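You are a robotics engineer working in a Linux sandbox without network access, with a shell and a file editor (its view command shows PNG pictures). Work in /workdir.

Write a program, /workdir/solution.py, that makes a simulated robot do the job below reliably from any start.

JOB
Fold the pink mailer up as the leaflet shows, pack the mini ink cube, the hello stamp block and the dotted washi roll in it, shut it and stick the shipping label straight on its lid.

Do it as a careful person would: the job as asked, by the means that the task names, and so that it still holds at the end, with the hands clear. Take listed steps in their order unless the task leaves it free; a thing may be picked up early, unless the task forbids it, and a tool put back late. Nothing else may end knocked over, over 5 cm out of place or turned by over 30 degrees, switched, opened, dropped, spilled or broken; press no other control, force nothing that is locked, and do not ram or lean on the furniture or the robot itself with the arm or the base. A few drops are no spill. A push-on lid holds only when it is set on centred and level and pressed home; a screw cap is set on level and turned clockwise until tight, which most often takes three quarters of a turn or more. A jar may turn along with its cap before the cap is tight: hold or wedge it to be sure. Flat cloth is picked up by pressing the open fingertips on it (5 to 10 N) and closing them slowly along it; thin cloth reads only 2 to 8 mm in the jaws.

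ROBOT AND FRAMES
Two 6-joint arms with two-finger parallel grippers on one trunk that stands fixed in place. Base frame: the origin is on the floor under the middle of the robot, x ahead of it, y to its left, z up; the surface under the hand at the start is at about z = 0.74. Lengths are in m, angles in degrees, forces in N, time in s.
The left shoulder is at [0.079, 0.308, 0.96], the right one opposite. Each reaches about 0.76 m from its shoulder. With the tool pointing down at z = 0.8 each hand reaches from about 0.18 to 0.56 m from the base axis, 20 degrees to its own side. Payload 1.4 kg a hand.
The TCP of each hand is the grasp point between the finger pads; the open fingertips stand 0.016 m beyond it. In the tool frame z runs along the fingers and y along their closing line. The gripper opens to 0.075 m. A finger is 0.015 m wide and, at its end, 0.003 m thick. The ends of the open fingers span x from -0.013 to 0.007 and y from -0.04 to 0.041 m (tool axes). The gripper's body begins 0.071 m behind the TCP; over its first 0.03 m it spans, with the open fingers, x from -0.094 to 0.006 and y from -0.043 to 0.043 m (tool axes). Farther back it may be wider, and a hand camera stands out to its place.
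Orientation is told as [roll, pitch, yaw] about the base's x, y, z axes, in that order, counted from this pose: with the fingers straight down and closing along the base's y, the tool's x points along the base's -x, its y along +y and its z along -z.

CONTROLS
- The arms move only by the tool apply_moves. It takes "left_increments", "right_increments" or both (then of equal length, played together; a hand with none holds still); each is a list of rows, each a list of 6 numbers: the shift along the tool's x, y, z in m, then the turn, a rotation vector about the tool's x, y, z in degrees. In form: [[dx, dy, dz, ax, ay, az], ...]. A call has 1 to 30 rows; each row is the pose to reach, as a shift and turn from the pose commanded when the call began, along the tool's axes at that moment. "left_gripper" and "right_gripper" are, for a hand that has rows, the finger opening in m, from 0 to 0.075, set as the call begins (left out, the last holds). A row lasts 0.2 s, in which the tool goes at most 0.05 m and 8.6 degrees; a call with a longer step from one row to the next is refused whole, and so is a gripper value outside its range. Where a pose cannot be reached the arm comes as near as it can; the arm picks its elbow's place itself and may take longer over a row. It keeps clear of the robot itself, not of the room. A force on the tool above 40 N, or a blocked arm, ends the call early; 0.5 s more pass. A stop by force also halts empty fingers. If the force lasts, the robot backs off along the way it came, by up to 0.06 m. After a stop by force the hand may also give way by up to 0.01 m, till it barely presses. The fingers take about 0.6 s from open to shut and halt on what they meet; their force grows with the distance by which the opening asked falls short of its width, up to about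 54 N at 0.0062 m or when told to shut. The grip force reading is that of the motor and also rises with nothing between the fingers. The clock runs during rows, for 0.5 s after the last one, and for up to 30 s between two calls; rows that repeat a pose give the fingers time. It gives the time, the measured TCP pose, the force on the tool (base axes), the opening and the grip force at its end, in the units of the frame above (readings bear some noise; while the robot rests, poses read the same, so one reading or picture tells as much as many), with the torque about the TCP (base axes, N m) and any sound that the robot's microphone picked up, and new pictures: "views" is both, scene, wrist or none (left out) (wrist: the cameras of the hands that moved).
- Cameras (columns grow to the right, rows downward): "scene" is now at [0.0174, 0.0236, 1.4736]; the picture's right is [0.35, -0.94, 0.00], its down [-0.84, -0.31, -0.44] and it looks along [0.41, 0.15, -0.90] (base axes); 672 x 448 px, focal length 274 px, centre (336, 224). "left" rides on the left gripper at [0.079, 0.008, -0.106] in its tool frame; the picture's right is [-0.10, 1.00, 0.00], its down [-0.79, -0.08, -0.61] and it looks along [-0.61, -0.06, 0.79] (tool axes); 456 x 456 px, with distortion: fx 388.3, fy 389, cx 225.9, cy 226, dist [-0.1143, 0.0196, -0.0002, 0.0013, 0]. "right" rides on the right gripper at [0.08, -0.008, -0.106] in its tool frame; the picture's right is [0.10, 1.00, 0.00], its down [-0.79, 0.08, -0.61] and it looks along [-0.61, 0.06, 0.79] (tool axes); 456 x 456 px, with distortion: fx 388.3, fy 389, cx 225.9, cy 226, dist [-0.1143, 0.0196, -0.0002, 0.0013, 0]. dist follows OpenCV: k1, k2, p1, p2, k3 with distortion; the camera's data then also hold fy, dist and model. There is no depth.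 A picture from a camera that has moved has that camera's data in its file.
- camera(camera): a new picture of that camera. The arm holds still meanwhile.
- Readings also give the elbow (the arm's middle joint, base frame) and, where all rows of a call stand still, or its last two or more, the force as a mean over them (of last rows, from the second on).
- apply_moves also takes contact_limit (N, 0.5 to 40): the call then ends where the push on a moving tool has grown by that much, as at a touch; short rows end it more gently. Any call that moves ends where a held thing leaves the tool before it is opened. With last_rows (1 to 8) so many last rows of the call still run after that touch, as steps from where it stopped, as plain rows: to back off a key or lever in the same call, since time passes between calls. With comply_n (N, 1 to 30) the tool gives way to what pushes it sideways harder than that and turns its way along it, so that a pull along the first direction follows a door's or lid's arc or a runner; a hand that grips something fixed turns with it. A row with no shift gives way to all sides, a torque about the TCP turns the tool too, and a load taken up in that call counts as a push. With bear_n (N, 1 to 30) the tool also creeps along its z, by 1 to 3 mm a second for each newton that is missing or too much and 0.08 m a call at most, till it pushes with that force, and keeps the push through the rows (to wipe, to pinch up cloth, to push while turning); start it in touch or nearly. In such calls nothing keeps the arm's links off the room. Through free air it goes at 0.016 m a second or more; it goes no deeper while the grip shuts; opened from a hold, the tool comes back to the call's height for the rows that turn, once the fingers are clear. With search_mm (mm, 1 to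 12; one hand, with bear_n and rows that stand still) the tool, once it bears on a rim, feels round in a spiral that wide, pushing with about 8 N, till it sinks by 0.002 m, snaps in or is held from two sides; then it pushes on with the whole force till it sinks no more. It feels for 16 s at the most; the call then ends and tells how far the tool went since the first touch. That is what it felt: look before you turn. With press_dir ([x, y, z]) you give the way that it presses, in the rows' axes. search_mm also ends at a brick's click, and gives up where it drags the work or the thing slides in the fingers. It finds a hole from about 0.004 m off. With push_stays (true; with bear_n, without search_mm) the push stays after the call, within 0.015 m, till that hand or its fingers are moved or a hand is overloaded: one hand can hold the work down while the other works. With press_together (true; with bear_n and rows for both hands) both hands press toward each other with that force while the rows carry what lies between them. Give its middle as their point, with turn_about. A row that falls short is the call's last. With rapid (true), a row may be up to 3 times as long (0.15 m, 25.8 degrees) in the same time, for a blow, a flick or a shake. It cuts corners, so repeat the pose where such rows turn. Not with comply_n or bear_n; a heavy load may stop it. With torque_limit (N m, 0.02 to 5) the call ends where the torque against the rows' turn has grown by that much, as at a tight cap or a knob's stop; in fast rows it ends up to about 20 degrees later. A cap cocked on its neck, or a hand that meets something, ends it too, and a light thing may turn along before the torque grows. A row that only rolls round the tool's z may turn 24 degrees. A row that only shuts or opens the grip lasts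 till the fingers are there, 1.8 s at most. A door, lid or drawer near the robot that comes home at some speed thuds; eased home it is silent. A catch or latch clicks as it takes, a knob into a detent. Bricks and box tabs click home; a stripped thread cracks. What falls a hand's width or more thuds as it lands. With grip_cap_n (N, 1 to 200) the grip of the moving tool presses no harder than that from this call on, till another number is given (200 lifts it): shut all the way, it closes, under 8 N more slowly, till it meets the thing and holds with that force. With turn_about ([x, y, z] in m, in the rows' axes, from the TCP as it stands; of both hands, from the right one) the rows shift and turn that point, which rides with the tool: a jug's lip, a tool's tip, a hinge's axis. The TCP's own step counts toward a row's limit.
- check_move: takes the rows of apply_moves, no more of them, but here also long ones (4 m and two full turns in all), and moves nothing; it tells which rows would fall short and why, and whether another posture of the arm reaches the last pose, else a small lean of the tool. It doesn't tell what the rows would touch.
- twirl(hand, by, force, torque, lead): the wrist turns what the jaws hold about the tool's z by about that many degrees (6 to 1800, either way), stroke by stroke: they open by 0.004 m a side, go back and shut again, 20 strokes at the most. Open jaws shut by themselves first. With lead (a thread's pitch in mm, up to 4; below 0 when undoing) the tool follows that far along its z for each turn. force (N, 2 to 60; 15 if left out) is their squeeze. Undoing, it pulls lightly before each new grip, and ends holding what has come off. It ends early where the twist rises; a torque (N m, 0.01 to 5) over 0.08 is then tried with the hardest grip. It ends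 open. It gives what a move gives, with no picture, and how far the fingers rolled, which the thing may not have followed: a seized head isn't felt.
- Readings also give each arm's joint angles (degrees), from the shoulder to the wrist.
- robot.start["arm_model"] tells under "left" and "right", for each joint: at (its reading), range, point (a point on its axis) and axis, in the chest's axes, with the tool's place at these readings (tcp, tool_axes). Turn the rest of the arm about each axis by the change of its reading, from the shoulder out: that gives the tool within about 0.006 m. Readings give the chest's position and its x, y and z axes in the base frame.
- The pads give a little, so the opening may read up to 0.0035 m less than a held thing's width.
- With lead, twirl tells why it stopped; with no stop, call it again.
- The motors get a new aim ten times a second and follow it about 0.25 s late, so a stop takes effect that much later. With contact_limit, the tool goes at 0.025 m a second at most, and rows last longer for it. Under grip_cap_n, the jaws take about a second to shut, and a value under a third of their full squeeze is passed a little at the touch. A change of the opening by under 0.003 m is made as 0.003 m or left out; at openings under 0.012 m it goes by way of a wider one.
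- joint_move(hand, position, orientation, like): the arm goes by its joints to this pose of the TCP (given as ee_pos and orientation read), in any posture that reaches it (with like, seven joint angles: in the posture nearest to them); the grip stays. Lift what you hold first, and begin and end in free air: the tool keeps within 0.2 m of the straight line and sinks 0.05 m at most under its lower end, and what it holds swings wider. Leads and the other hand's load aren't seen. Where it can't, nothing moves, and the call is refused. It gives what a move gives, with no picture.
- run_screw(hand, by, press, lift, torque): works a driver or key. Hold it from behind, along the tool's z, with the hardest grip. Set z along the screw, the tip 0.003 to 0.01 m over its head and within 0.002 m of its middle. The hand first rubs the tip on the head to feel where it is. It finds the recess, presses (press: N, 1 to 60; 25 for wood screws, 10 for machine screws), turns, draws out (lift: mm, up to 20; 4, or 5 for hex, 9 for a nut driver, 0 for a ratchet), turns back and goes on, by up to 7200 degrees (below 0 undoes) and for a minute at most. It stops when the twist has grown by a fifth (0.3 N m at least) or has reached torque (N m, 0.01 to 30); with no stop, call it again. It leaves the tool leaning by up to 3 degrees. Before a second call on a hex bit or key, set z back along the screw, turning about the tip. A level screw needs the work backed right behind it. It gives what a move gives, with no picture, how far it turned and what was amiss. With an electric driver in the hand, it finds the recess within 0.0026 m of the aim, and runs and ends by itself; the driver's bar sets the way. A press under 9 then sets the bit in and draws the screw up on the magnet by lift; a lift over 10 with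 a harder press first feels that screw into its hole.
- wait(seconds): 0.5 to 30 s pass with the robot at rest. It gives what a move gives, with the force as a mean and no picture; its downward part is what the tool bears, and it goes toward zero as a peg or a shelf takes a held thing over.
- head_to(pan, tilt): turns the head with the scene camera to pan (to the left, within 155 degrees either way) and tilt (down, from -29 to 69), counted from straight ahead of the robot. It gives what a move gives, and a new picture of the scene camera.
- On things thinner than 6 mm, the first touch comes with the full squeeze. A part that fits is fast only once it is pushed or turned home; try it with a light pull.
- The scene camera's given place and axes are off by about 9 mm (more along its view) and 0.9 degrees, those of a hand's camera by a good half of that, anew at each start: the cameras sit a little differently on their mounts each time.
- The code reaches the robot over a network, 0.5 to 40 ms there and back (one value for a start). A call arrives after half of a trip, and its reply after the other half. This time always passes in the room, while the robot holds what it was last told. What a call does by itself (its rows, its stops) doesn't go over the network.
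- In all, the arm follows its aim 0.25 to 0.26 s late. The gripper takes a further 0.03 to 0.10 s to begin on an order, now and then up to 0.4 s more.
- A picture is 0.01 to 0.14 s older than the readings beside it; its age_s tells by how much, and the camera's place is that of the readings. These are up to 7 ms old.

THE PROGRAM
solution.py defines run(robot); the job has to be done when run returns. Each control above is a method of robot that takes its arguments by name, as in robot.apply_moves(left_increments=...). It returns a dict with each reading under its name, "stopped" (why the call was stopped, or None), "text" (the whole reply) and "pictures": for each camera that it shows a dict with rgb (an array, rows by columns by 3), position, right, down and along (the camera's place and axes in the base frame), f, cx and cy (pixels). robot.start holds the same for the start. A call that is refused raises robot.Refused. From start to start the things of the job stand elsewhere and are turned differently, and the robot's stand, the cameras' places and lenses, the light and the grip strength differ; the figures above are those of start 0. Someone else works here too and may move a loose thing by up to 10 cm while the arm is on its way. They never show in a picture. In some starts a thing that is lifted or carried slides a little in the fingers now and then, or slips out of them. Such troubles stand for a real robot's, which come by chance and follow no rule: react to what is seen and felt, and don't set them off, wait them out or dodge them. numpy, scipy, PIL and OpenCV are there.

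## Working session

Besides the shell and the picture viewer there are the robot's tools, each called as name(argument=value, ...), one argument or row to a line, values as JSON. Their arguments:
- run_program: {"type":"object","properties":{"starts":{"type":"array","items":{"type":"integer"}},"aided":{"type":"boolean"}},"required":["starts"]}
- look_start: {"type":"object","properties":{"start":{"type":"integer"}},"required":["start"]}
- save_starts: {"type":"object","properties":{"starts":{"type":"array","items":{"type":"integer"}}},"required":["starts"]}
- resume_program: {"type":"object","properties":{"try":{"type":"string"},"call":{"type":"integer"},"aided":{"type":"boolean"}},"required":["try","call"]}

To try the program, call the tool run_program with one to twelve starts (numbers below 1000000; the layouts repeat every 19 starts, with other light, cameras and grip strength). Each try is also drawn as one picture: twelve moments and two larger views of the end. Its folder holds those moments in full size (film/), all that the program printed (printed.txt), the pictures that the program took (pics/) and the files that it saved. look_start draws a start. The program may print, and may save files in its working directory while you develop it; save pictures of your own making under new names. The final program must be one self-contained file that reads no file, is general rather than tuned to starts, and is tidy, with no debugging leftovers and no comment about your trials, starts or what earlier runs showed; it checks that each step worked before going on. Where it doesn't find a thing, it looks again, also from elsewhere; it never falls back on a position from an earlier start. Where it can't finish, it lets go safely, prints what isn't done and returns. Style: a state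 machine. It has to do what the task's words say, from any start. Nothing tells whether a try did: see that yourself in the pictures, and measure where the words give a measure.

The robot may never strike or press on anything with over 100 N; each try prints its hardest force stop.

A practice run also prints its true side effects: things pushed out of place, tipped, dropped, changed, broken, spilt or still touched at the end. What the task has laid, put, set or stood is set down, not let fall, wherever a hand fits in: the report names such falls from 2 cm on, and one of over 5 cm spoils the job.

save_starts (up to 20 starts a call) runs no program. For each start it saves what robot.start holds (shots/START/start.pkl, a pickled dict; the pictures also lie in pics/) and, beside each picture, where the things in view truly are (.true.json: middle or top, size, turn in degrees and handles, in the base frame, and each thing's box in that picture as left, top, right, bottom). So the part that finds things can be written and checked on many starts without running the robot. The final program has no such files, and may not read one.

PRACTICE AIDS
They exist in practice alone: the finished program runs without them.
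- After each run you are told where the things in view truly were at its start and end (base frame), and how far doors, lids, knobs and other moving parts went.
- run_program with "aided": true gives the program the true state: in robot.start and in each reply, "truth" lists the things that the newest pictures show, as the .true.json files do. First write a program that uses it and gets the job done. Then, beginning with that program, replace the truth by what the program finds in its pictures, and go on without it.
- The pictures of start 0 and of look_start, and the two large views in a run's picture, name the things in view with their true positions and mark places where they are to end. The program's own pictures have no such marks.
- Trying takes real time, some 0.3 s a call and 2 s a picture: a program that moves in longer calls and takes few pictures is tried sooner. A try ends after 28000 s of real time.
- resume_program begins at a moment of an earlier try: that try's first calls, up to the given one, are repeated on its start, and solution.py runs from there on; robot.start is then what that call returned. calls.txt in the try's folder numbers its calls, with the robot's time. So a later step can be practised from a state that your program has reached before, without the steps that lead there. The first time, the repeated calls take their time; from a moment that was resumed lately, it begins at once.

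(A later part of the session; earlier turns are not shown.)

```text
truly, at the end (base frame, m): shipping label middle [0.359, -0.007, 0.803], turned -90.0 degrees; label feeder middle [0.535, -0.311, 0.786], turned -89.0 degrees; pink mailer left wall top middle [0.358, 0.093, 0.803], turned to 90.9 degrees (shut 90.0, open 0.0); pink mailer left inner wall middle [0.358, 0.089, 0.778], turned to 88.3 degrees (shut 90.0, open 0.0); pink mailer right wall top middle [0.357, -0.068, 0.804], turned to 85.6 degrees (shut 90.0, open 0.0); pink mailer right outer wall middle [0.357, -0.071, 0.777], turned to 89.5 degrees (shut 90.0, open 0.0); pink mailer right inner wall middle [0.357, -0.064, 0.778], turned to 93.6 degrees (shut 90.0, open 0.0)
truly, parts that move: pink mailer right inner wall turns from 90 (shut) to 0 (open) degrees: -0 at the start, -0 to 108.8 on the way, 93.6 at the end; pink mailer right wall top turns from 90 (shut) to 0 (open) degrees: -0 at the start, -0.2 to 98.6 on the way, 85.6 at the end; pink mailer right front ear turns from 90 (shut) to 0 (open) degrees: -0 at the start, -0 to 153.4 on the way, 89.4 at the end; pink mailer right outer wall turns from 90 (shut) to 0 (open) degrees: 0 at the start, -0.1 to 90.5 on the way, 89.5 at the end; pink mailer left inner wall turns from 90 (shut) to 0 (open) degrees: -0 at the start, -0 to 110.2 on the way, 88.3 at the end; pink mailer right back ear turns from 90 (shut) to 0 (open) degrees: 0 at the start, -1.1 to 155.8 on the way, 89.5 at the end; pink mailer left wall top turns from 90 (shut) to 0 (open) degrees: -0 at the start, -0 to 96.1 on the way, 90.9 at the end; pink mailer left front ear turns from 90 (shut) to 0 (open) degrees: -0 at the start, -0 to 155.1 on the way, 89.4 at the end
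The mailer is folded, packed, shut and labelled.

start 257: the program ran to its end; ended at 1316 s after 882 calls; force stops 0; side effects: none; picture: runs/123_start257/film.png
truly, at the start (base frame, m): pink mailer middle [0.254, -0.219, 0.75], turned -132.0 degrees; mini ink cube middle [0.367, 0.056, 0.758], turned -145.0 degrees; pink mailer inside top [0.257, -0.221, 0.752], turned -132.0 degrees; hello stamp block middle [0.507, -0.019, 0.758], turned 69.0 degrees; dotted washi roll middle [0.536, -0.205, 0.757], turned -79.0 degrees; shipping label middle [0.038, -0.501, 0.824], turned -135.0 degrees; pink mailer left front ear middle [0.265, -0.091, 0.75], turned to -0.0 degrees (shut 90.0, open 0.0); pink mailer left wall top middle [0.347, -0.114, 0.75], turned to -0.0 degrees (shut 90.0, open 0.0); pink mailer left inner wall middle [0.366, -0.092, 0.75], turned to -0.0 degrees (shut 90.0, open 0.0); pink mailer left outer wall middle [0.327, -0.136, 0.75], turned to 0.0 degrees (shut 90.0, open 0.0); pink mailer front wall middle [0.196, -0.167, 0.75], turned to 0.0 degrees (shut 90.0, open 0.0); pink mailer right back ear middle [0.243, -0.346, 0.75], turned to 0.0 degrees (shut 90.0, open 0.0); pink mailer right outer wall middle [0.181, -0.301, 0.75], turned to 0.0 degrees (shut 90.0, open 0.0); pink mailer right wall top middle [0.161, -0.323, 0.75], turned to -0.0 degrees (shut 90.0, open 0.0); pink mailer right lid wing middle [0.31, -0.39, 0.75], turned to 0.0 degrees (shut 90.0, open 0.0); pink mailer right inner wall middle [0.142, -0.345, 0.75], turned to -0.0 degrees (shut 90.0, open 0.0)
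truly, at the end (base frame, m): shipping label middle [0.391, -0.105, 0.803], turned -90.0 degrees; mailer leaflet middle [0.482, -0.502, 0.873], turned -135.0 degrees; label feeder middle [0.07, -0.534, 0.786], turned -135.0 degrees; green project mat middle [0.252, -0.269, 0.744], turned -135.0 degrees; pink mailer left wall top middle [0.394, -0.005, 0.803], turned to 91.7 degrees (shut 90.0, open 0.0); pink mailer left outer wall middle [0.394, -0.002, 0.777], turned to 89.5 degrees (shut 90.0, open 0.0); pink mailer right wall top middle [0.393, -0.165, 0.804], turned to 84.6 degrees (shut 90.0, open 0.0); pink mailer right outer wall middle [0.393, -0.169, 0.777], turned to 89.5 degrees (shut 90.0, open 0.0); pink mailer right inner wall middle [0.393, -0.161, 0.778], turned to 94.6 degrees (shut 90.0, open 0.0); pink mailer front wall middle [0.342, -0.085, 0.777], turned to 89.3 degrees (shut 90.0, open 0.0); pink mailer tuck flap middle [0.345, -0.085, 0.776], turned to 88.0 degrees (shut 90.0, open 0.0); pink mailer lid middle [0.394, -0.085, 0.801], turned to 91.5 degrees (shut 90.0, open 0.0); pink mailer back wall middle [0.445, -0.086, 0.777], turned to 91.2 degrees (shut 90.0, open 0.0); wrapped notelet pack middle [0.191, -0.842, 0.755], turned -142.0 degrees
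truly, parts that move: pink mailer left front ear turns from 90 (shut) to 0 (open) degrees: -0 at the start, -0 to 156.4 on the way, 89.4 at the end; pink mailer left wall top turns from 90 (shut) to 0 (open) degrees: -0 at the start, -0.3 to 99 on the way, 91.7 at the end; pink mailer left inner wall turns from 90 (shut) to 0 (open) degrees: -0 at the start, -0 to 110.5 on the way, 87.5 at the end; pink mailer left outer wall turns from 90 (shut) to 0 (open) degrees: 0 at the start, -0.1 to 90.5 on the way, 89.5 at the end; pink mailer front wall turns from 90 (shut) to 0 (open) degrees: 0 at the start, 0 to 91.3 on the way, 89.3 at the end; pink mailer right back ear turns from 90 (shut) to 0 (open) degrees: 0 at the start, -23.4 to 151.7 on the way, 89.4 at the end; pink mailer right outer wall turns from 90 (shut) to 0 (open) degrees: 0 at the start, 0 to 90.5 on the way, 89.5 at the end; pink mailer right wall top turns from 90 (shut) to 0 (open) degrees: -0 at the start, -0 to 99.1 on the way, 84.6 at the end
make_room: the stamp block is not where it was
pack: a move was cut short (the arm would meet the robot's body)
The mailer is folded, packed, shut and labelled.

start 258: the program ran to its end; ended at 1127 s after 769 calls; force stops 0; side effects: none; picture: runs/123_start258/film.png
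truly, at the start (base frame, m): pink mailer middle [0.319, -0.08, 0.75], turned -97.0 degrees; mini ink cube middle [0.203, 0.204, 0.758], turned -34.0 degrees; pink mailer inside top [0.323, -0.081, 0.752], turned -97.0 degrees; hello stamp block middle [0.421, 0.188, 0.758], turned 83.0 degrees; dotted washi roll middle [0.3, 0.301, 0.757], turned 8.0 degrees; shipping label middle [0.381, -0.309, 0.824], turned -91.0 degrees; pink mailer back wall middle [0.397, -0.09, 0.75], turned to -0.0 degrees (shut 90.0, open 0.0); pink mailer left inner wall middle [0.34, 0.087, 0.75], turned to -0.0 degrees (shut 90.0, open 0.0); pink mailer right outer wall middle [0.306, -0.19, 0.75], turned to 0.0 degrees (shut 90.0, open 0.0); pink mailer front wall middle [0.242, -0.071, 0.75], turned to 0.0 degrees (shut 90.0, open 0.0); pink mailer left wall top middle [0.336, 0.058, 0.75], turned to -0.0 degrees (shut 90.0, open 0.0); pink mailer right back ear middle [0.383, -0.191, 0.75], turned to 0.0 degrees (shut 90.0, open 0.0); pink mailer right front ear middle [0.231, -0.173, 0.75], turned to -0.0 degrees (shut 90.0, open 0.0); pink mailer right wall top middle [0.302, -0.219, 0.75], turned to -0.0 degrees (shut 90.0, open 0.0); pink mailer left outer wall middle [0.333, 0.029, 0.75], turned to 0.0 degrees (shut 90.0, open 0.0); pink mailer left front ear middle [0.256, 0.03, 0.75], turned to -0.0 degrees (shut 90.0, open 0.0)
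truly, at the end (base frame, m): shipping label middle [0.362, -0.008, 0.803], turned -91.0 degrees; label feeder middle [0.426, -0.31, 0.786], turned -91.0 degrees; pink mailer left wall top middle [0.365, 0.092, 0.804], turned to 86.3 degrees (shut 90.0, open 0.0); pink mailer left outer wall middle [0.365, 0.095, 0.777], turned to 89.5 degrees (shut 90.0, open 0.0); pink mailer left inner wall middle [0.365, 0.088, 0.778], turned to 92.9 degrees (shut 90.0, open 0.0); pink mailer right wall top middle [0.359, -0.069, 0.804], turned to 85.3 degrees (shut 90.0, open 0.0); pink mailer right outer wall middle [0.359, -0.072, 0.777], turned to 89.5 degrees (shut 90.0, open 0.0); pink mailer right inner wall middle [0.36, -0.065, 0.778], turned to 93.9 degrees (shut 90.0, open 0.0)
truly, parts that move: pink mailer back wall turns from 90 (shut) to 0 (open) degrees: -0 at the start, -0 to 146 on the way, 91.2 at the end; pink mailer left inner wall turns from 90 (shut) to 0 (open) degrees: -0 at the start, -0 to 110.1 on the way, 92.9 at the end; pink mailer right outer wall turns from 90 (shut) to 0 (open) degrees: 0 at the start, 0 to 90.5 on the way, 89.5 at the end; pink mailer front wall turns from 90 (shut) to 0 (open) degrees: 0 at the start, 0 to 91.2 on the way, 89.3 at the end; pink mailer left wall top turns from 90 (shut) to 0 (open) degrees: -0 at the start, -0 to 98.5 on the way, 86.3 at the end; pink mailer right back ear turns from 90 (shut) to 0 (open) degrees: 0 at the start, -8.7 to 155.4 on the way, 89.5 at the end; pink mailer right front ear turns from 90 (shut) to 0 (open) degrees: -0 at the start, -0 to 154.8 on the way, 89.4 at the end; pink mailer right wall top turns from 90 (shut) to 0 (open) degrees: -0 at the start, -0.3 to 98.6 on the way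, 85.3 at the end
The mailer is folded, packed, shut and labelled.
```

```bash
cd /workdir && ls runs/123_start252 runs/123_start252/film; ls runs/123_start252/pics | wc -l; ls runs/123_start252/pics | tail -8; grep -v "apply_moves$\|camera$" runs/123_start252/calls.txt | grep -v "joint_move$\|wait$" | head; cat runs/123_start252/pics/$(ls runs/123_start252/pics | grep json | tail -1) | head -c 600
```

```text
runs/123_start252:
calls.txt
film
film.png
pics
printed.txt
solution.py

runs/123_start252/film:
00_0s.png
01_133s.png
02_279s.png
03_391s.png
04_538s.png
05_618s.png
06_803s.png
07_917s.png
08_988s.png
09_1060s.png
10_1074s.png
11_1143s.png
378
785_scene.json
785_scene.png
800_right.json
800_right.png
801_scene.json
801_scene.png
823_scene.json
823_scene.png
1 1.1 s head_to
{"position": [0.0216, 0.0, 1.4736], "right": [0.0004, -1.0, 0.0], "down": [-0.8985, -0.0004, -0.439], "along": [0.439, 0.0002, -0.8985], "f": 298.8, "cx": 336.0, "cy": 224.0, "age_s": 0.044}
```

View /workdir/runs/123_start252/film.png

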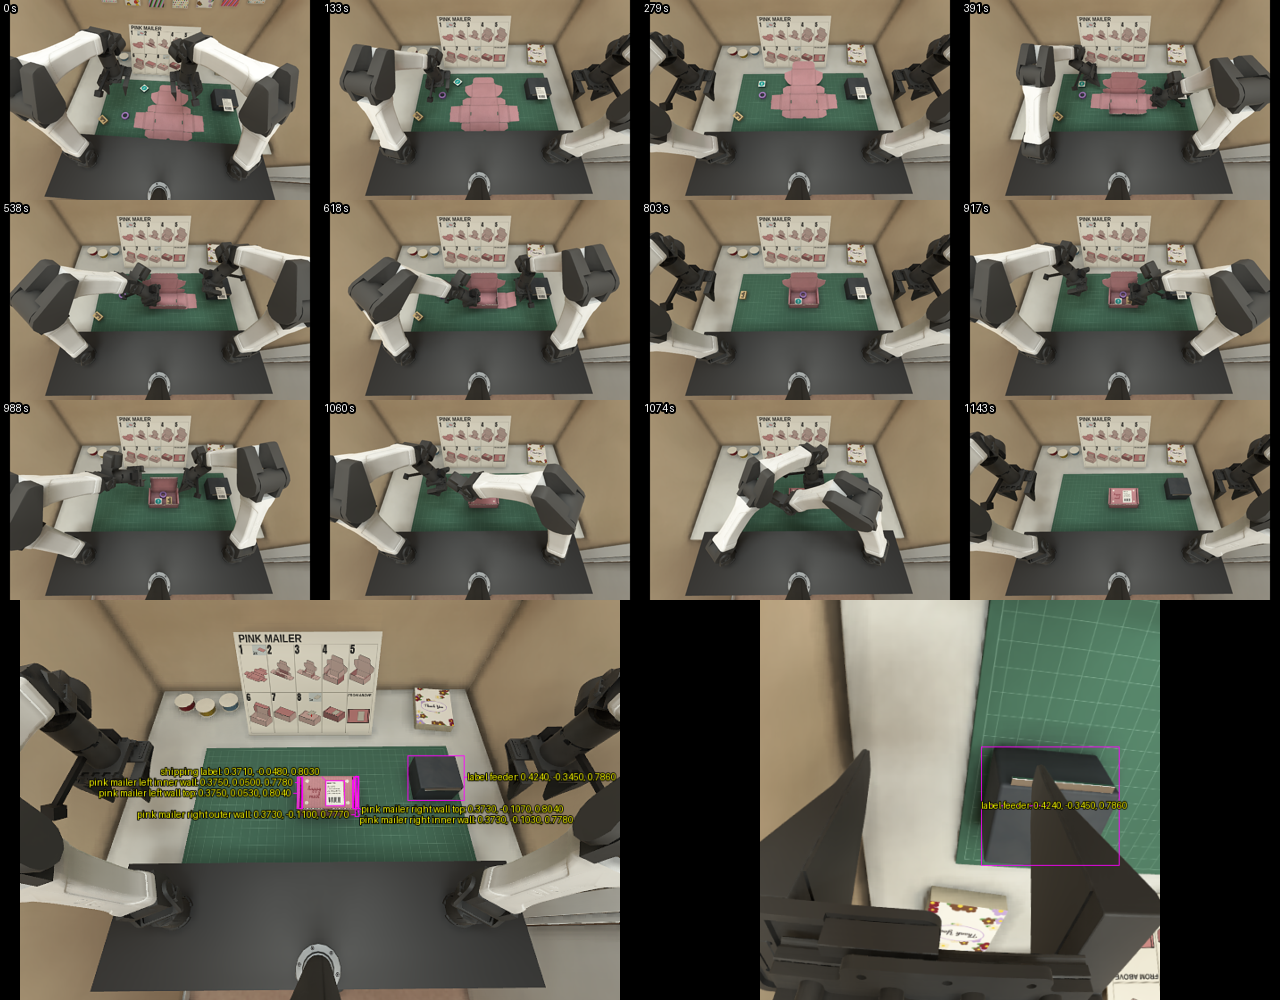

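```bash
cd /workdir && cat > dev/ends.py <<'E'
"""ends.py RUN : per start, the best late view of the packed tray and the last view -> tmp/m.png"""
import sys,glob,cv2,numpy as np
tiles=[]
for d in sorted(glob.glob('/workdir/runs/%03d_start*'%int(sys.argv[1]))):
    fs=sorted(glob.glob(d+'/pics/*_scene.png'),key=lambda f:int(f.split('/')[-1].split('_')[0]))
    last=cv2.imread(fs[-1]); b,g,r=last.astype(float).transpose(2,0,1)
    m=cv2.blur(((r>1.25*g)&(b>0.9*g)&(r>70)).astype(np.float32),(41,41)); y,x=np.unravel_index(m.argmax(),m.shape)
    crop=lambda im:im[max(y-50,0):max(y-50,0)+90,x-40:x+65]
    def score(f):
        h,s,v=cv2.cvtColor(crop(cv2.imread(f))[25:80,12:88],cv2.COLOR_BGR2HSV).astype(float).transpose(2,0,1)
        return min(((h>115)&(h<150)&(s>50)).sum(),25)*10-(v<45).sum()/20+min(((h>10)&(h<25)&(s>70)).sum(),60)*3
    f=max(fs[-34:],key=score)
    t=np.hstack([cv2.resize(crop(im),None,fx=2.5,fy=2.5,interpolation=cv2.INTER_CUBIC) for im in (cv2.imread(f),last)])
    cv2.putText(t,d.split('start')[1],(4,18),0,.6,(0,255,255),2); tiles.append(t)
while len(tiles)%3: tiles.append(tiles[0]*0)
cv2.imwrite('/workdir/tmp/m.png',np.vstack([np.hstack(tiles[i:i+3]) for i in range(0,len(tiles),3)]))
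E
dev/py dev/ends.py 123 && echo ok
```

```text
ok
```

View /workdir/tmp/m.png

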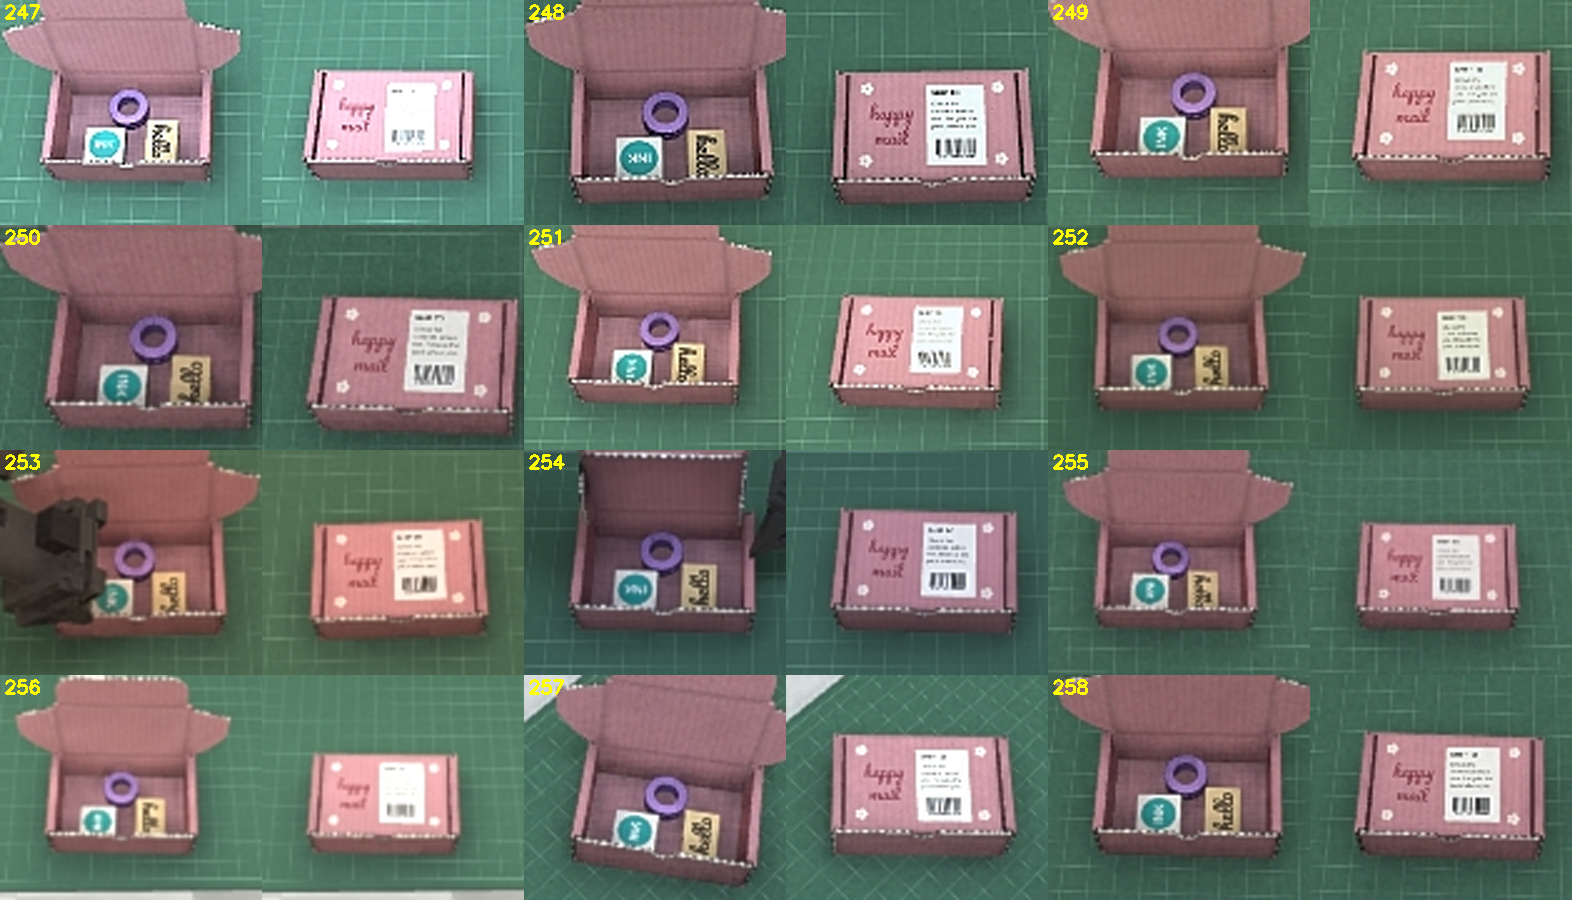

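```bash
cd /workdir && sed -n 1,60p solution.py; echo ......; grep -nEi "trial|earlier run|layout|start [0-9]|debug|todo|practice|tested|found that" solution.py; dev/py - <<'E'
import ast,collections,re
src=open('/workdir/solution.py').read(); t=ast.parse(src)
names=[n.name for n in ast.walk(t) if isinstance(n,(ast.FunctionDef,ast.ClassDef))]+[x.id for n in t.body if isinstance(n,ast.Assign) for tt in n.targets for x in ast.walk(tt) if isinstance(x,ast.Name)]+[a.asname or a.name for n in t.body if isinstance(n,(ast.Import,ast.ImportFrom)) for a in n.names]
print('unused:',[n for n in set(names) if len(re.findall(r'\b'+re.escape(n)+r'\b',src))<2])
E
```

```text
"""Folds a card mailer, packs three things in it, shuts it and labels it."""
import contextlib
import functools
import itertools
import re

import cv2
import numpy as np
from scipy.ndimage import map_coordinates
from scipy.spatial import ConvexHull
from scipy.spatial.transform import Rotation

# Lengths are in mm and angles in degrees. The world frame is the base frame with z = 0 on the mat.
MAT_HEIGHT = 749.0
HANDS = ("left", "right")
SIDE = {"left": 1, "right": -1}
OTHER = {"left": "right", "right": "left"}
EX, EY, EZ = np.eye(3)
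DOWN = np.diag([-1.0, 1.0, -1.0])
TIP_BEYOND_TCP = 16.0
OPEN = 75.0


class Trouble(Exception):
    """A step did not work."""


def require(condition, complaint):
    if not condition:
        raise Trouble(complaint)


def vec(*values):
    return np.array(values, float)


def norm(v):
    return np.linalg.norm(v, axis=-1)


def unit(v):
    v = np.asarray(v, float)
    return v / np.maximum(norm(v), 1e-9)[..., None]


def cross(a, b):
    return vec(a[1] * b[2] - a[2] * b[1], a[2] * b[0] - a[0] * b[2], a[0] * b[1] - a[1] * b[0])


def sin(angle):
    return np.sin(np.radians(angle))


def cos(angle):
    return np.cos(np.radians(angle))


def atan2(y, x):
    return np.degrees(np.arctan2(y, x))

......
814:        trials = [folded(self.box, {**self.angles, crease: angle}) for angle in angles]
819:            score += view.read(unexplained, np.array([card_points(poses, moved) for poses in trials])).mean(axis=1)
823:            for index, poses in enumerate(trials):
unused: []
```

```bash
cd /workdir && cat src/20_mailer.py src/30_vision.py src/35_things.py src/40_tracker.py | grep -nE '#|"""' | grep -v -- '-----' | cut -c1-150
```

```text
2:# The mailer. Its frame lies on the mat under the middle of its floor, x towards the lid, y left.
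9:TUCKED = 62.0  # the least angle at which an ear counts as folded in
10:FLAP_INSIDE = 70.0  # the lid rests beyond this angle only with its flap behind the front wall
11:INSIDE = ("ear", "inner", "wing", "flap")  # the panels that end up hidden
16:    """A stiff part of the blank: its outline as it lies flat and the crease that it hangs on."""
31:        """Points along the panel's edges, each with the edge's outward normal."""
44:        """Points spread over the panel."""
90:    """The creases between the floor and a panel."""
95:    """For each panel, the motion from the flat blank's frame to where the panel is."""
108:    """Where a point of the flat blank is in the mailer's frame when creases are bent as named."""
113:    """Where the sight lines to the points first meet card, as a share of their length; each may skip a panel."""
125:# The robot's own shape, as convex lumps
131:FINGER_LUMPS = (  # x, z and thickness
157:    """Ends and radius of the arm's motors and tubes."""
172:    """Points spread over the faces of convex lumps."""
185:    """The planes that bound the hand's lumps, where each lump's planes begin, and the lumps' corners."""
192:    """About how far the hand and the forearm are from the nearest of the points, up to 30 mm."""
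207:# Pictures
209:TINTS = {  # hue, how far it may be off, least saturation
223:    """One picture, its lens, and the robot's state when it was taken."""
236:        """Pixels of world points; those behind or far beside the camera land well outside the picture."""
253:        """Tells the camera's colour cast from the sum of all the mat that it has shown. Returns the new sum."""
259:        """The picture without its cast. A channel at the top of its range is taken to be brighter still."""
264:        """1 where the picture shows the named colour, else 0."""
275:        """An image's values at world points; 0 outside the picture."""
293:    """Above zero on the pink card, near zero on grey things, below zero on the green mat."""
298:    """Pixels of the two open fingertips' corners, from pictures of which two or more have a bright background."""
321:# The other things, and finding them
323:MAT = vec(210, 400)  # half its depth and width
327:    """The points of a thing for each (x, y, yaw) of it."""
334:    """The best (x, y, yaw) within reach and twist of a guess, in steps of shift and angle."""
341:    """Points round a rectangle, each moved outward by grow."""
348:    """The mat's pose, x away from the robot, from the evidence of green in a picture."""
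363:    """A thing with a flat top, whose tint reaches down its sides by skirt. Its pose lies under its middle,
364:    x along its length."""
383:        """Roughly where on the mat the picture shows a patch of the thing's colour and size, if anywhere."""
397:        """Fits the outline of the thing's top to a picture. Tells whether it is there."""
406:        """The best (x, y, yaw) for the outline near a spot, after its score. That is 0 if too little of it shows."""
412:            """The step in light across the outline of the top, and that in tint across the outline of the whole."""
430:    """A thing to pack, with its place in the mailer and the hand's lean that gets it there past the lid."""
437:        """Its sides have its colour too. Glare may wash that out, so it is also looked for where it was last."""
442:        """The hand's pose in the item's frame, across its width."""
447:# One estimate of the arms' errors, the cameras' mounts and the mailer's pose and folds
449:ARM_AT = {"left": 0, "right": 29}  # 17 kinematic errors, 6 of the camera's mount, 6 of momentary slack
457:    """Points on the mailer's rim with the places where one picture shows them."""
477:    # -- what is known
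499:        """Gives the view its true pose; returns the camera's motion per unit of each unknown."""
524:    # -- what may have changed
548:    # -- what the pictures add
551:        """1 where the picture shows the colour, else 0 where the robot may be in the way, else -1."""
556:        """The share of the mailer in sight that the picture does not show where it is believed to be."""
561:        """Searches widely for where the mailer, folded as it is, covers the most pink."""
571:        """Searches all of a crease's range for where its panels account best for the pictures' pink and edges."""
582:            if crease == "lid":  # the walls' rims look the same as a shut lid's
595:        """Searches across each visible piece of rim for the step from card to what lies behind it."""
635:        """Misses along the normals in pixels, and their slopes for motions of the camera and of the points."""
655:        """Fits all unknowns to the pictures, searching ever nearer to where the edges are expected."""
681:        """Ties a hand's camera to its fingers."""
693:        """The share of the rim in sight that the last pictures showed in its place."""
```

```bash
cd /workdir && cp -r src old/src_123 && dev/py dev/build.py dev && echo built
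```

```text
built
```

run_program(
  starts=[252,257],
  aided=true,
)

```text
start 252: the program ran to its end; ended at 1139 s after 794 calls; force stops 0; side effects: none; picture: runs/124_start252/film.png
truly, at the start (base frame, m): pink mailer middle [0.287, -0.031, 0.75], turned -90.0 degrees; mini ink cube middle [0.496, 0.133, 0.758], turned -40.0 degrees; pink mailer inside top [0.291, -0.031, 0.752], turned -90.0 degrees; hello stamp block middle [0.27, 0.34, 0.758], turned 53.0 degrees; dotted washi roll middle [0.304, 0.22, 0.757], turned 138.0 degrees; shipping label middle [0.378, -0.345, 0.824], turned -90.0 degrees; pink mailer right back ear middle [0.364, -0.133, 0.75], turned to 0.0 degrees (shut 90.0, open 0.0); pink mailer right outer wall middle [0.287, -0.141, 0.75], turned to 0.0 degrees (shut 90.0, open 0.0); pink mailer back wall middle [0.365, -0.03, 0.75], turned to -0.0 degrees (shut 90.0, open 0.0); green project mat middle [0.362, -0.03, 0.744], turned -90.0 degrees; pink mailer right wall top middle [0.287, -0.17, 0.75], turned to -0.0 degrees (shut 90.0, open 0.0); pink mailer left inner wall middle [0.287, 0.138, 0.75], turned to -0.0 degrees (shut 90.0, open 0.0); pink mailer right inner wall middle [0.287, -0.199, 0.75], turned to -0.0 degrees (shut 90.0, open 0.0); pink mailer left wall top middle [0.287, 0.109, 0.75], turned to -0.0 degrees (shut 90.0, open 0.0); pink mailer right front ear middle [0.211, -0.133, 0.75], turned to -0.0 degrees (shut 90.0, open 0.0); pink mailer right lid wing middle [0.442, -0.121, 0.75], turned to 0.0 degrees (shut 90.0, open 0.0)
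truly, at the end (base frame, m): shipping label middle [0.37, -0.048, 0.803], turned -89.0 degrees; label feeder middle [0.424, -0.345, 0.786], turned -90.0 degrees; pink mailer right wall top middle [0.372, -0.109, 0.804], turned to 87.4 degrees (shut 90.0, open 0.0); pink mailer right outer wall middle [0.372, -0.112, 0.777], turned to 89.5 degrees (shut 90.0, open 0.0); pink mailer left wall top middle [0.37, 0.052, 0.803], turned to 93.4 degrees (shut 90.0, open 0.0); pink mailer right inner wall middle [0.372, -0.105, 0.778], turned to 91.8 degrees (shut 90.0, open 0.0); pink mailer left outer wall middle [0.37, 0.055, 0.777], turned to 89.5 degrees (shut 90.0, open 0.0); pink mailer left inner wall middle [0.37, 0.048, 0.777], turned to 85.9 degrees (shut 90.0, open 0.0)
truly, parts that move: pink mailer right back ear turns from 90 (shut) to 0 (open) degrees: 0 at the start, -8.2 to 156.4 on the way, 90 at the end; pink mailer right outer wall turns from 90 (shut) to 0 (open) degrees: 0 at the start, -0.1 to 90.5 on the way, 89.5 at the end; pink mailer back wall turns from 90 (shut) to 0 (open) degrees: -0 at the start, -0 to 145.8 on the way, 91.2 at the end; pink mailer right wall top turns from 90 (shut) to 0 (open) degrees: -0 at the start, -0.2 to 98.8 on the way, 87.4 at the end; pink mailer left inner wall turns from 90 (shut) to 0 (open) degrees: -0 at the start, -0 to 110.5 on the way, 85.9 at the end; pink mailer right inner wall turns from 90 (shut) to 0 (open) degrees: -0 at the start, -0 to 110.4 on the way, 91.8 at the end; pink mailer left wall top turns from 90 (shut) to 0 (open) degrees: -0 at the start, -0 to 99 on the way, 93.4 at the end; pink mailer right front ear turns from 90 (shut) to 0 (open) degrees: -0 at the start, -0 to 157.8 on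 the way, 89.4 at the end
The mailer is folded, packed, shut and labelled.

start 257: the program ran to its end; ended at 1322 s after 879 calls; force stops 0; side effects: none; picture: runs/124_start257/film.png
truly, at the start (base frame, m): pink mailer middle [0.254, -0.219, 0.75], turned -132.0 degrees; mini ink cube middle [0.367, 0.056, 0.758], turned -145.0 degrees; pink mailer inside top [0.257, -0.221, 0.752], turned -132.0 degrees; hello stamp block middle [0.507, -0.019, 0.758], turned 69.0 degrees; dotted washi roll middle [0.536, -0.205, 0.757], turned -79.0 degrees; shipping label middle [0.038, -0.501, 0.824], turned -135.0 degrees; pink mailer left front ear middle [0.265, -0.091, 0.75], turned to -0.0 degrees (shut 90.0, open 0.0); pink mailer left wall top middle [0.347, -0.114, 0.75], turned to -0.0 degrees (shut 90.0, open 0.0); pink mailer left inner wall middle [0.366, -0.092, 0.75], turned to -0.0 degrees (shut 90.0, open 0.0); pink mailer left outer wall middle [0.327, -0.136, 0.75], turned to 0.0 degrees (shut 90.0, open 0.0); pink mailer front wall middle [0.196, -0.167, 0.75], turned to 0.0 degrees (shut 90.0, open 0.0); pink mailer right back ear middle [0.243, -0.346, 0.75], turned to 0.0 degrees (shut 90.0, open 0.0); pink mailer right outer wall middle [0.181, -0.301, 0.75], turned to 0.0 degrees (shut 90.0, open 0.0); pink mailer right wall top middle [0.161, -0.323, 0.75], turned to -0.0 degrees (shut 90.0, open 0.0); pink mailer right lid wing middle [0.31, -0.39, 0.75], turned to 0.0 degrees (shut 90.0, open 0.0); pink mailer right inner wall middle [0.142, -0.345, 0.75], turned to -0.0 degrees (shut 90.0, open 0.0)
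truly, at the end (base frame, m): shipping label middle [0.4, -0.102, 0.803], turned -88.0 degrees; mailer leaflet middle [0.481, -0.503, 0.873], turned -135.0 degrees; label feeder middle [0.07, -0.534, 0.786], turned -135.0 degrees; green project mat middle [0.252, -0.269, 0.744], turned -135.0 degrees; pink mailer left wall top middle [0.398, -0.001, 0.804], turned to 87.3 degrees (shut 90.0, open 0.0); pink mailer right wall top middle [0.404, -0.161, 0.804], turned to 89.0 degrees (shut 90.0, open 0.0); pink mailer right outer wall middle [0.404, -0.165, 0.777], turned to 89.5 degrees (shut 90.0, open 0.0); pink mailer right inner wall middle [0.404, -0.158, 0.778], turned to 90.2 degrees (shut 90.0, open 0.0); pink mailer front wall middle [0.349, -0.083, 0.777], turned to 89.2 degrees (shut 90.0, open 0.0); pink mailer tuck flap middle [0.352, -0.083, 0.776], turned to 88.1 degrees (shut 90.0, open 0.0); pink mailer lid middle [0.401, -0.081, 0.801], turned to 91.4 degrees (shut 90.0, open 0.0); pink mailer back wall middle [0.452, -0.079, 0.777], turned to 91.2 degrees (shut 90.0, open 0.0); wrapped notelet pack middle [0.191, -0.842, 0.755], turned -142.0 degrees
truly, parts that move: pink mailer left front ear turns from 90 (shut) to 0 (open) degrees: -0 at the start, -0 to 155.3 on the way, 89.5 at the end; pink mailer left wall top turns from 90 (shut) to 0 (open) degrees: -0 at the start, -0.3 to 99.2 on the way, 87.3 at the end; pink mailer left inner wall turns from 90 (shut) to 0 (open) degrees: -0 at the start, -0 to 110.1 on the way, 91.9 at the end; pink mailer left outer wall turns from 90 (shut) to 0 (open) degrees: 0 at the start, 0 to 90.5 on the way, 89.5 at the end; pink mailer front wall turns from 90 (shut) to 0 (open) degrees: 0 at the start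, 0 to 91.4 on the way, 89.2 at the end; pink mailer right back ear turns from 90 (shut) to 0 (open) degrees: 0 at the start, -23 to 154.5 on the way, 89.4 at the end; pink mailer right outer wall turns from 90 (shut) to 0 (open) degrees: 0 at the start, 0 to 90.5 on the way, 89.5 at the end; pink mailer right wall top turns from 90 (shut) to 0 (open) degrees: -0 at the start, -0 to 98.9 on the way, 89 at the end
make_room: the washi roll is not where it was
make_room: the stamp block is not in the fingers
The mailer is folded, packed, shut and labelled.
```

```bash
cd /workdir && dev/py dev/build.py final && md5sum solution.py old/final_123.py && dev/py - <<'E'
import re,glob,collections
def peaks(d):
    st=None; out=collections.OrderedDict()
    for l in open(d+'/log.txt'):
        if l.startswith('=='): st=l.split()[2]
        m=re.search(r' W(\d+)/(\d+)',l)
        if m: out[st]=max(out.get(st,0),int(m[1]),int(m[2]))
    return out
print('252:',dict(peaks('/workdir/runs/124_start252')))
allp=collections.defaultdict(list)
for d in glob.glob('/workdir/runs/12[14]_start*'):
    for k,v in peaks(d).items(): allp[k].append(v)
print({k:sorted(v)[-3:] for k,v in allp.items() if max(v)>24})
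E
grep -h "stopped in" runs/11[78]_*/log.txt runs/12[14]_*/log.txt | grep -v "left the tool" | cut -c1-220
```

```text
76bce3c80df262bcbd76df1061983ff3  solution.py
76bce3c80df262bcbd76df1061983ff3  old/final_123.py
252: {'survey': 3, 'calibrate': 6, 'make_room': 10, 'square_up': 29, 'raise_lid': 31, 'stand_ear': 26, 'lift_front': 26, 'stand_back': 24, 'first_back_ear': 22, 'stand_front': 28, 'side_wall': 26, 'seat_wall': 23, 'change_sides': 9, 'other_ears': 21, 'pack': 7, 'wing': 16, 'tuck_flap': 15, 'shut': 21, 'take_label': 4, 'lay_label': 6, 'leave_label': 14, 'press_label': 9, 'finish': 3, 'END': 2}
{'square_up': [27, 28, 29], 'raise_lid': [29, 29, 31], 'stand_ear': [27, 28, 28], 'lift_front': [27, 27, 27], 'stand_back': [26, 26, 27], 'first_back_ear': [25, 26, 26], 'stand_front': [31, 33, 33], 'side_wall': [24, 25, 26]}
  call 684 apply_moves stopped in row 3 (left hand): the arm was blocked; the commanded pose is now the measured one [5.3, -0.2, 0.2] [0.6, 0.3, 0.0]
!! wing: a move was cut short (stopped in row 3 (left hand): the arm was blocked; the commanded pose is now the measured one)
  call 469 apply_moves stopped in row 1 (right hand): the force on the tool passed its limit at 40 N (the readings are from after the stop); the commanded pose is now the measured one [-1.0, -1.1, 0.2] [0.2, 0.2, 2.2]
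```

run_program(
  starts=[9512,9513,9514,9515,9516,9517,9518,380003,380005,380009,380010,380015],
)

```text
start 9512: the program ran to its end; ended at 1046 s after 733 calls; force stops 0; side effects: none; picture: runs/125_start9512/film.png
truly, at the start (base frame, m): pink mailer middle [0.361, 0.146, 0.75], turned -104.0 degrees; mini ink cube middle [0.25, 0.336, 0.758], turned -121.0 degrees; pink mailer inside top [0.365, 0.145, 0.752], turned -104.0 degrees; hello stamp block middle [0.501, 0.469, 0.758], turned 121.0 degrees; dotted washi roll middle [0.519, 0.283, 0.757], turned -36.0 degrees; shipping label middle [0.428, -0.197, 0.824], turned -91.0 degrees; pink mailer right inner wall middle [0.319, -0.018, 0.75], turned to -0.0 degrees (shut 90.0, open 0.0); pink mailer right wall top middle [0.326, 0.01, 0.75], turned to -0.0 degrees (shut 90.0, open 0.0); pink mailer right front ear middle [0.261, 0.066, 0.75], turned to -0.0 degrees (shut 90.0, open 0.0); pink mailer right outer wall middle [0.334, 0.039, 0.75], turned to 0.0 degrees (shut 90.0, open 0.0); pink mailer right back ear middle [0.41, 0.028, 0.75], turned to 0.0 degrees (shut 90.0, open 0.0); pink mailer left front ear middle [0.312, 0.264, 0.75], turned to -0.0 degrees (shut 90.0, open 0.0); pink mailer front wall middle [0.286, 0.165, 0.75], turned to 0.0 degrees (shut 90.0, open 0.0); green project mat middle [0.417, 0.119, 0.744], turned -91.0 degrees; pink mailer left outer wall middle [0.388, 0.252, 0.75], turned to 0.0 degrees (shut 90.0, open 0.0); pink mailer left wall top middle [0.396, 0.281, 0.75], turned to -0.0 degrees (shut 90.0, open 0.0)
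truly, at the end (base frame, m): pink mailer inside top [0.37, 0.118, 0.752], turned -92.0 degrees; shipping label middle [0.363, 0.098, 0.803], turned -92.0 degrees; label feeder middle [0.474, -0.197, 0.786], turned -91.0 degrees; pink mailer left wall top middle [0.369, 0.198, 0.803], turned to 92.2 degrees (shut 90.0, open 0.0); pink mailer left inner wall middle [0.369, 0.194, 0.778], turned to 87.0 degrees (shut 90.0, open 0.0); pink mailer front wall middle [0.314, 0.12, 0.777], turned to 89.2 degrees (shut 90.0, open 0.0); pink mailer lid middle [0.366, 0.118, 0.801], turned to 91.4 degrees (shut 90.0, open 0.0); pink mailer tuck flap middle [0.317, 0.12, 0.776], turned to 88.1 degrees (shut 90.0, open 0.0); pink mailer back wall middle [0.416, 0.116, 0.777], turned to 91.3 degrees (shut 90.0, open 0.0); pink mailer right wall top middle [0.362, 0.038, 0.804], turned to 86.2 degrees (shut 90.0, open 0.0); green project mat middle [0.417, 0.119, 0.744], turned -91.0 degrees; pink mailer right outer wall middle [0.362, 0.034, 0.777], turned to 89.5 degrees (shut 90.0, open 0.0); pink mailer right inner wall middle [0.363, 0.041, 0.778], turned to 93.0 degrees (shut 90.0, open 0.0); pink mailer right lid wing middle [0.363, 0.047, 0.782], turned to 93.7 degrees (shut 90.0, open 0.0)
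truly, parts that move: pink mailer right inner wall turns from 90 (shut) to 0 (open) degrees: -0 at the start, -0 to 110.4 on the way, 93 at the end; pink mailer right wall top turns from 90 (shut) to 0 (open) degrees: -0 at the start, -0.2 to 98.7 on the way, 86.2 at the end; pink mailer right front ear turns from 90 (shut) to 0 (open) degrees: -0 at the start, -0 to 153.2 on the way, 89.4 at the end; pink mailer right outer wall turns from 90 (shut) to 0 (open) degrees: 0 at the start, 0 to 90.5 on the way, 89.5 at the end; pink mailer right back ear turns from 90 (shut) to 0 (open) degrees: 0 at the start, -1.1 to 156.2 on the way, 90.1 at the end; pink mailer left front ear turns from 90 (shut) to 0 (open) degrees: -0 at the start, -0 to 150.9 on the way, 89.4 at the end; pink mailer front wall turns from 90 (shut) to 0 (open) degrees: 0 at the start, 0 to 91.3 on the way, 89.2 at the end; pink mailer left outer wall turns from 90 (shut) to 0 (open) degrees: 0 at the start, 0 to 90.5 on the way, 89.5 at the end
The mailer is folded, packed, shut and labelled.

start 9513: the program ran to its end; ended at 1076 s after 737 calls; force stops 0; side effects: none; picture: runs/125_start9513/film.png
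truly, at the start (base frame, m): pink mailer middle [0.279, 0.04, 0.75], turned -86.0 degrees; mini ink cube middle [0.271, 0.296, 0.758], turned -9.0 degrees; pink mailer inside top [0.283, 0.04, 0.752], turned -86.0 degrees; hello stamp block middle [0.264, 0.374, 0.758], turned 89.0 degrees; dotted washi roll middle [0.369, 0.25, 0.757], turned 78.0 degrees; shipping label middle [0.338, -0.306, 0.824], turned -90.0 degrees; pink mailer left inner wall middle [0.266, 0.208, 0.75], turned to -0.0 degrees (shut 90.0, open 0.0); pink mailer left wall top middle [0.268, 0.179, 0.75], turned to -0.0 degrees (shut 90.0, open 0.0); pink mailer right outer wall middle [0.288, -0.07, 0.75], turned to 0.0 degrees (shut 90.0, open 0.0); pink mailer right wall top middle [0.29, -0.099, 0.75], turned to -0.0 degrees (shut 90.0, open 0.0); pink mailer right front ear middle [0.211, -0.068, 0.75], turned to -0.0 degrees (shut 90.0, open 0.0); pink mailer left outer wall middle [0.27, 0.15, 0.75], turned to 0.0 degrees (shut 90.0, open 0.0); pink mailer right inner wall middle [0.292, -0.128, 0.75], turned to -0.0 degrees (shut 90.0, open 0.0); green project mat middle [0.322, 0.009, 0.744], turned -90.0 degrees; pink mailer right back ear middle [0.363, -0.056, 0.75], turned to 0.0 degrees (shut 90.0, open 0.0); pink mailer left back ear middle [0.347, 0.148, 0.75], turned to 0.0 degrees (shut 90.0, open 0.0)
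truly, at the end (base frame, m): shipping label middle [0.357, -0.001, 0.803], turned -90.0 degrees; label feeder middle [0.383, -0.305, 0.786], turned -90.0 degrees; pink mailer left wall top middle [0.358, 0.1, 0.804], turned to 88.9 degrees (shut 90.0, open 0.0); pink mailer left inner wall middle [0.358, 0.097, 0.778], turned to 90.3 degrees (shut 90.0, open 0.0); pink mailer right wall top middle [0.357, -0.06, 0.803], turned to 91.6 degrees (shut 90.0, open 0.0); pink mailer right outer wall middle [0.357, -0.063, 0.777], turned to 89.5 degrees (shut 90.0, open 0.0); pink mailer right inner wall middle [0.357, -0.056, 0.778], turned to 87.6 degrees (shut 90.0, open 0.0)
truly, parts that move: pink mailer left inner wall turns from 90 (shut) to 0 (open) degrees: -0 at the start, -0 to 110.4 on the way, 90.3 at the end; pink mailer left wall top turns from 90 (shut) to 0 (open) degrees: -0 at the start, -0 to 99.1 on the way, 88.9 at the end; pink mailer right outer wall turns from 90 (shut) to 0 (open) degrees: 0 at the start, 0 to 90.5 on the way, 89.5 at the end; pink mailer right wall top turns from 90 (shut) to 0 (open) degrees: -0 at the start, -0.2 to 99.2 on the way, 91.6 at the end; pink mailer right front ear turns from 90 (shut) to 0 (open) degrees: -0 at the start, -0 to 155.9 on the way, 89.4 at the end; pink mailer left outer wall turns from 90 (shut) to 0 (open) degrees: 0 at the start, 0 to 90.5 on the way, 89.5 at the end; pink mailer right inner wall turns from 90 (shut) to 0 (open) degrees: -0 at the start, -0 to 109.9 on the way, 87.6 at the end; pink mailer right back ear turns from 90 (shut) to 0 (open) degrees: 0 at the start, -9.4 to 155.9 on the way, 90.2 at the end
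The mailer is folded, packed, shut and labelled.

start 9514: the program ran to its end; ended at 1156 s after 791 calls; force stops 0; side effects: none; picture: runs/125_start9514/film.png
truly, at the start (base frame, m): pink mailer middle [0.477, 0.015, 0.75], turned -149.0 degrees; mini ink cube middle [0.322, 0.149, 0.758], turned -54.0 degrees; pink mailer inside top [0.479, 0.012, 0.752], turned -149.0 degrees; hello stamp block middle [0.491, 0.21, 0.758], turned 96.0 degrees; dotted washi roll middle [0.544, 0.309, 0.757], turned -116.0 degrees; shipping label middle [0.477, -0.369, 0.824], turned -91.0 degrees; pink mailer right inner wall middle [0.333, -0.072, 0.75], turned to -0.0 degrees (shut 90.0, open 0.0); pink mailer right wall top middle [0.357, -0.057, 0.75], turned to -0.0 degrees (shut 90.0, open 0.0); pink mailer right outer wall middle [0.383, -0.041, 0.75], turned to 0.0 degrees (shut 90.0, open 0.0); pink mailer right back ear middle [0.429, -0.103, 0.75], turned to 0.0 degrees (shut 90.0, open 0.0); pink mailer right front ear middle [0.35, 0.028, 0.75], turned to -0.0 degrees (shut 90.0, open 0.0); pink mailer front wall middle [0.437, 0.082, 0.75], turned to 0.0 degrees (shut 90.0, open 0.0); green project mat middle [0.468, -0.054, 0.744], turned -91.0 degrees; pink mailer right lid wing middle [0.479, -0.165, 0.75], turned to 0.0 degrees (shut 90.0, open 0.0); pink mailer left front ear middle [0.525, 0.134, 0.75], turned to -0.0 degrees (shut 90.0, open 0.0); pink mailer back wall middle [0.518, -0.052, 0.75], turned to -0.0 degrees (shut 90.0, open 0.0)
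truly, at the end (base frame, m): shipping label middle [0.355, -0.012, 0.803], turned -89.0 degrees; label feeder middle [0.522, -0.37, 0.786], turned -91.0 degrees; pink mailer left wall top middle [0.357, 0.088, 0.804], turned to 90.2 degrees (shut 90.0, open 0.0); pink mailer left inner wall middle [0.357, 0.084, 0.778], turned to 89.0 degrees (shut 90.0, open 0.0); pink mailer right wall top middle [0.357, -0.072, 0.803], turned to 90.8 degrees (shut 90.0, open 0.0); pink mailer right outer wall middle [0.357, -0.075, 0.777], turned to 89.5 degrees (shut 90.0, open 0.0); pink mailer lid middle [0.357, 0.008, 0.801], turned to 91.5 degrees (shut 90.0, open 0.0); pink mailer front wall middle [0.305, 0.008, 0.777], turned to 89.3 degrees (shut 90.0, open 0.0); pink mailer tuck flap middle [0.308, 0.008, 0.776], turned to 88.0 degrees (shut 90.0, open 0.0); pink mailer right inner wall middle [0.357, -0.068, 0.778], turned to 88.4 degrees (shut 90.0, open 0.0); pink mailer right lid wing middle [0.357, -0.062, 0.782], turned to 95.5 degrees (shut 90.0, open 0.0)
truly, parts that move: pink mailer right inner wall turns from 90 (shut) to 0 (open) degrees: -0 at the start, -0 to 110.2 on the way, 88.4 at the end; pink mailer right wall top turns from 90 (shut) to 0 (open) degrees: -0 at the start, -0.2 to 98.9 on the way, 90.8 at the end; pink mailer right outer wall turns from 90 (shut) to 0 (open) degrees: 0 at the start, 0 to 90.5 on the way, 89.5 at the end; pink mailer right back ear turns from 90 (shut) to 0 (open) degrees: 0 at the start, -9.6 to 157.5 on the way, 90.2 at the end; pink mailer right front ear turns from 90 (shut) to 0 (open) degrees: -0 at the start, -0 to 154.7 on the way, 89.4 at the end; pink mailer front wall turns from 90 (shut) to 0 (open)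 degrees: 0 at the start, 0 to 91.3 on the way, 89.3 at the end; pink mailer right lid wing turns from 90 (shut) to 0 (open) degrees: 0 at the start, 0 to 160.7 on the way, 95.5 at the end; pink mailer left front ear turns from 90 (shut) to 0 (open) degrees: -0 at the start, -0 to 151.7 on the way, 89.4 at the end
pack: the ink cube has been moved
pack: the stamp block is not in the fingers
The mailer is folded, packed, shut and labelled.

start 9515: the program ran to its end; ended at 1246 s after 842 calls; force stops 0; side effects: none; picture: runs/125_start9515/film.png
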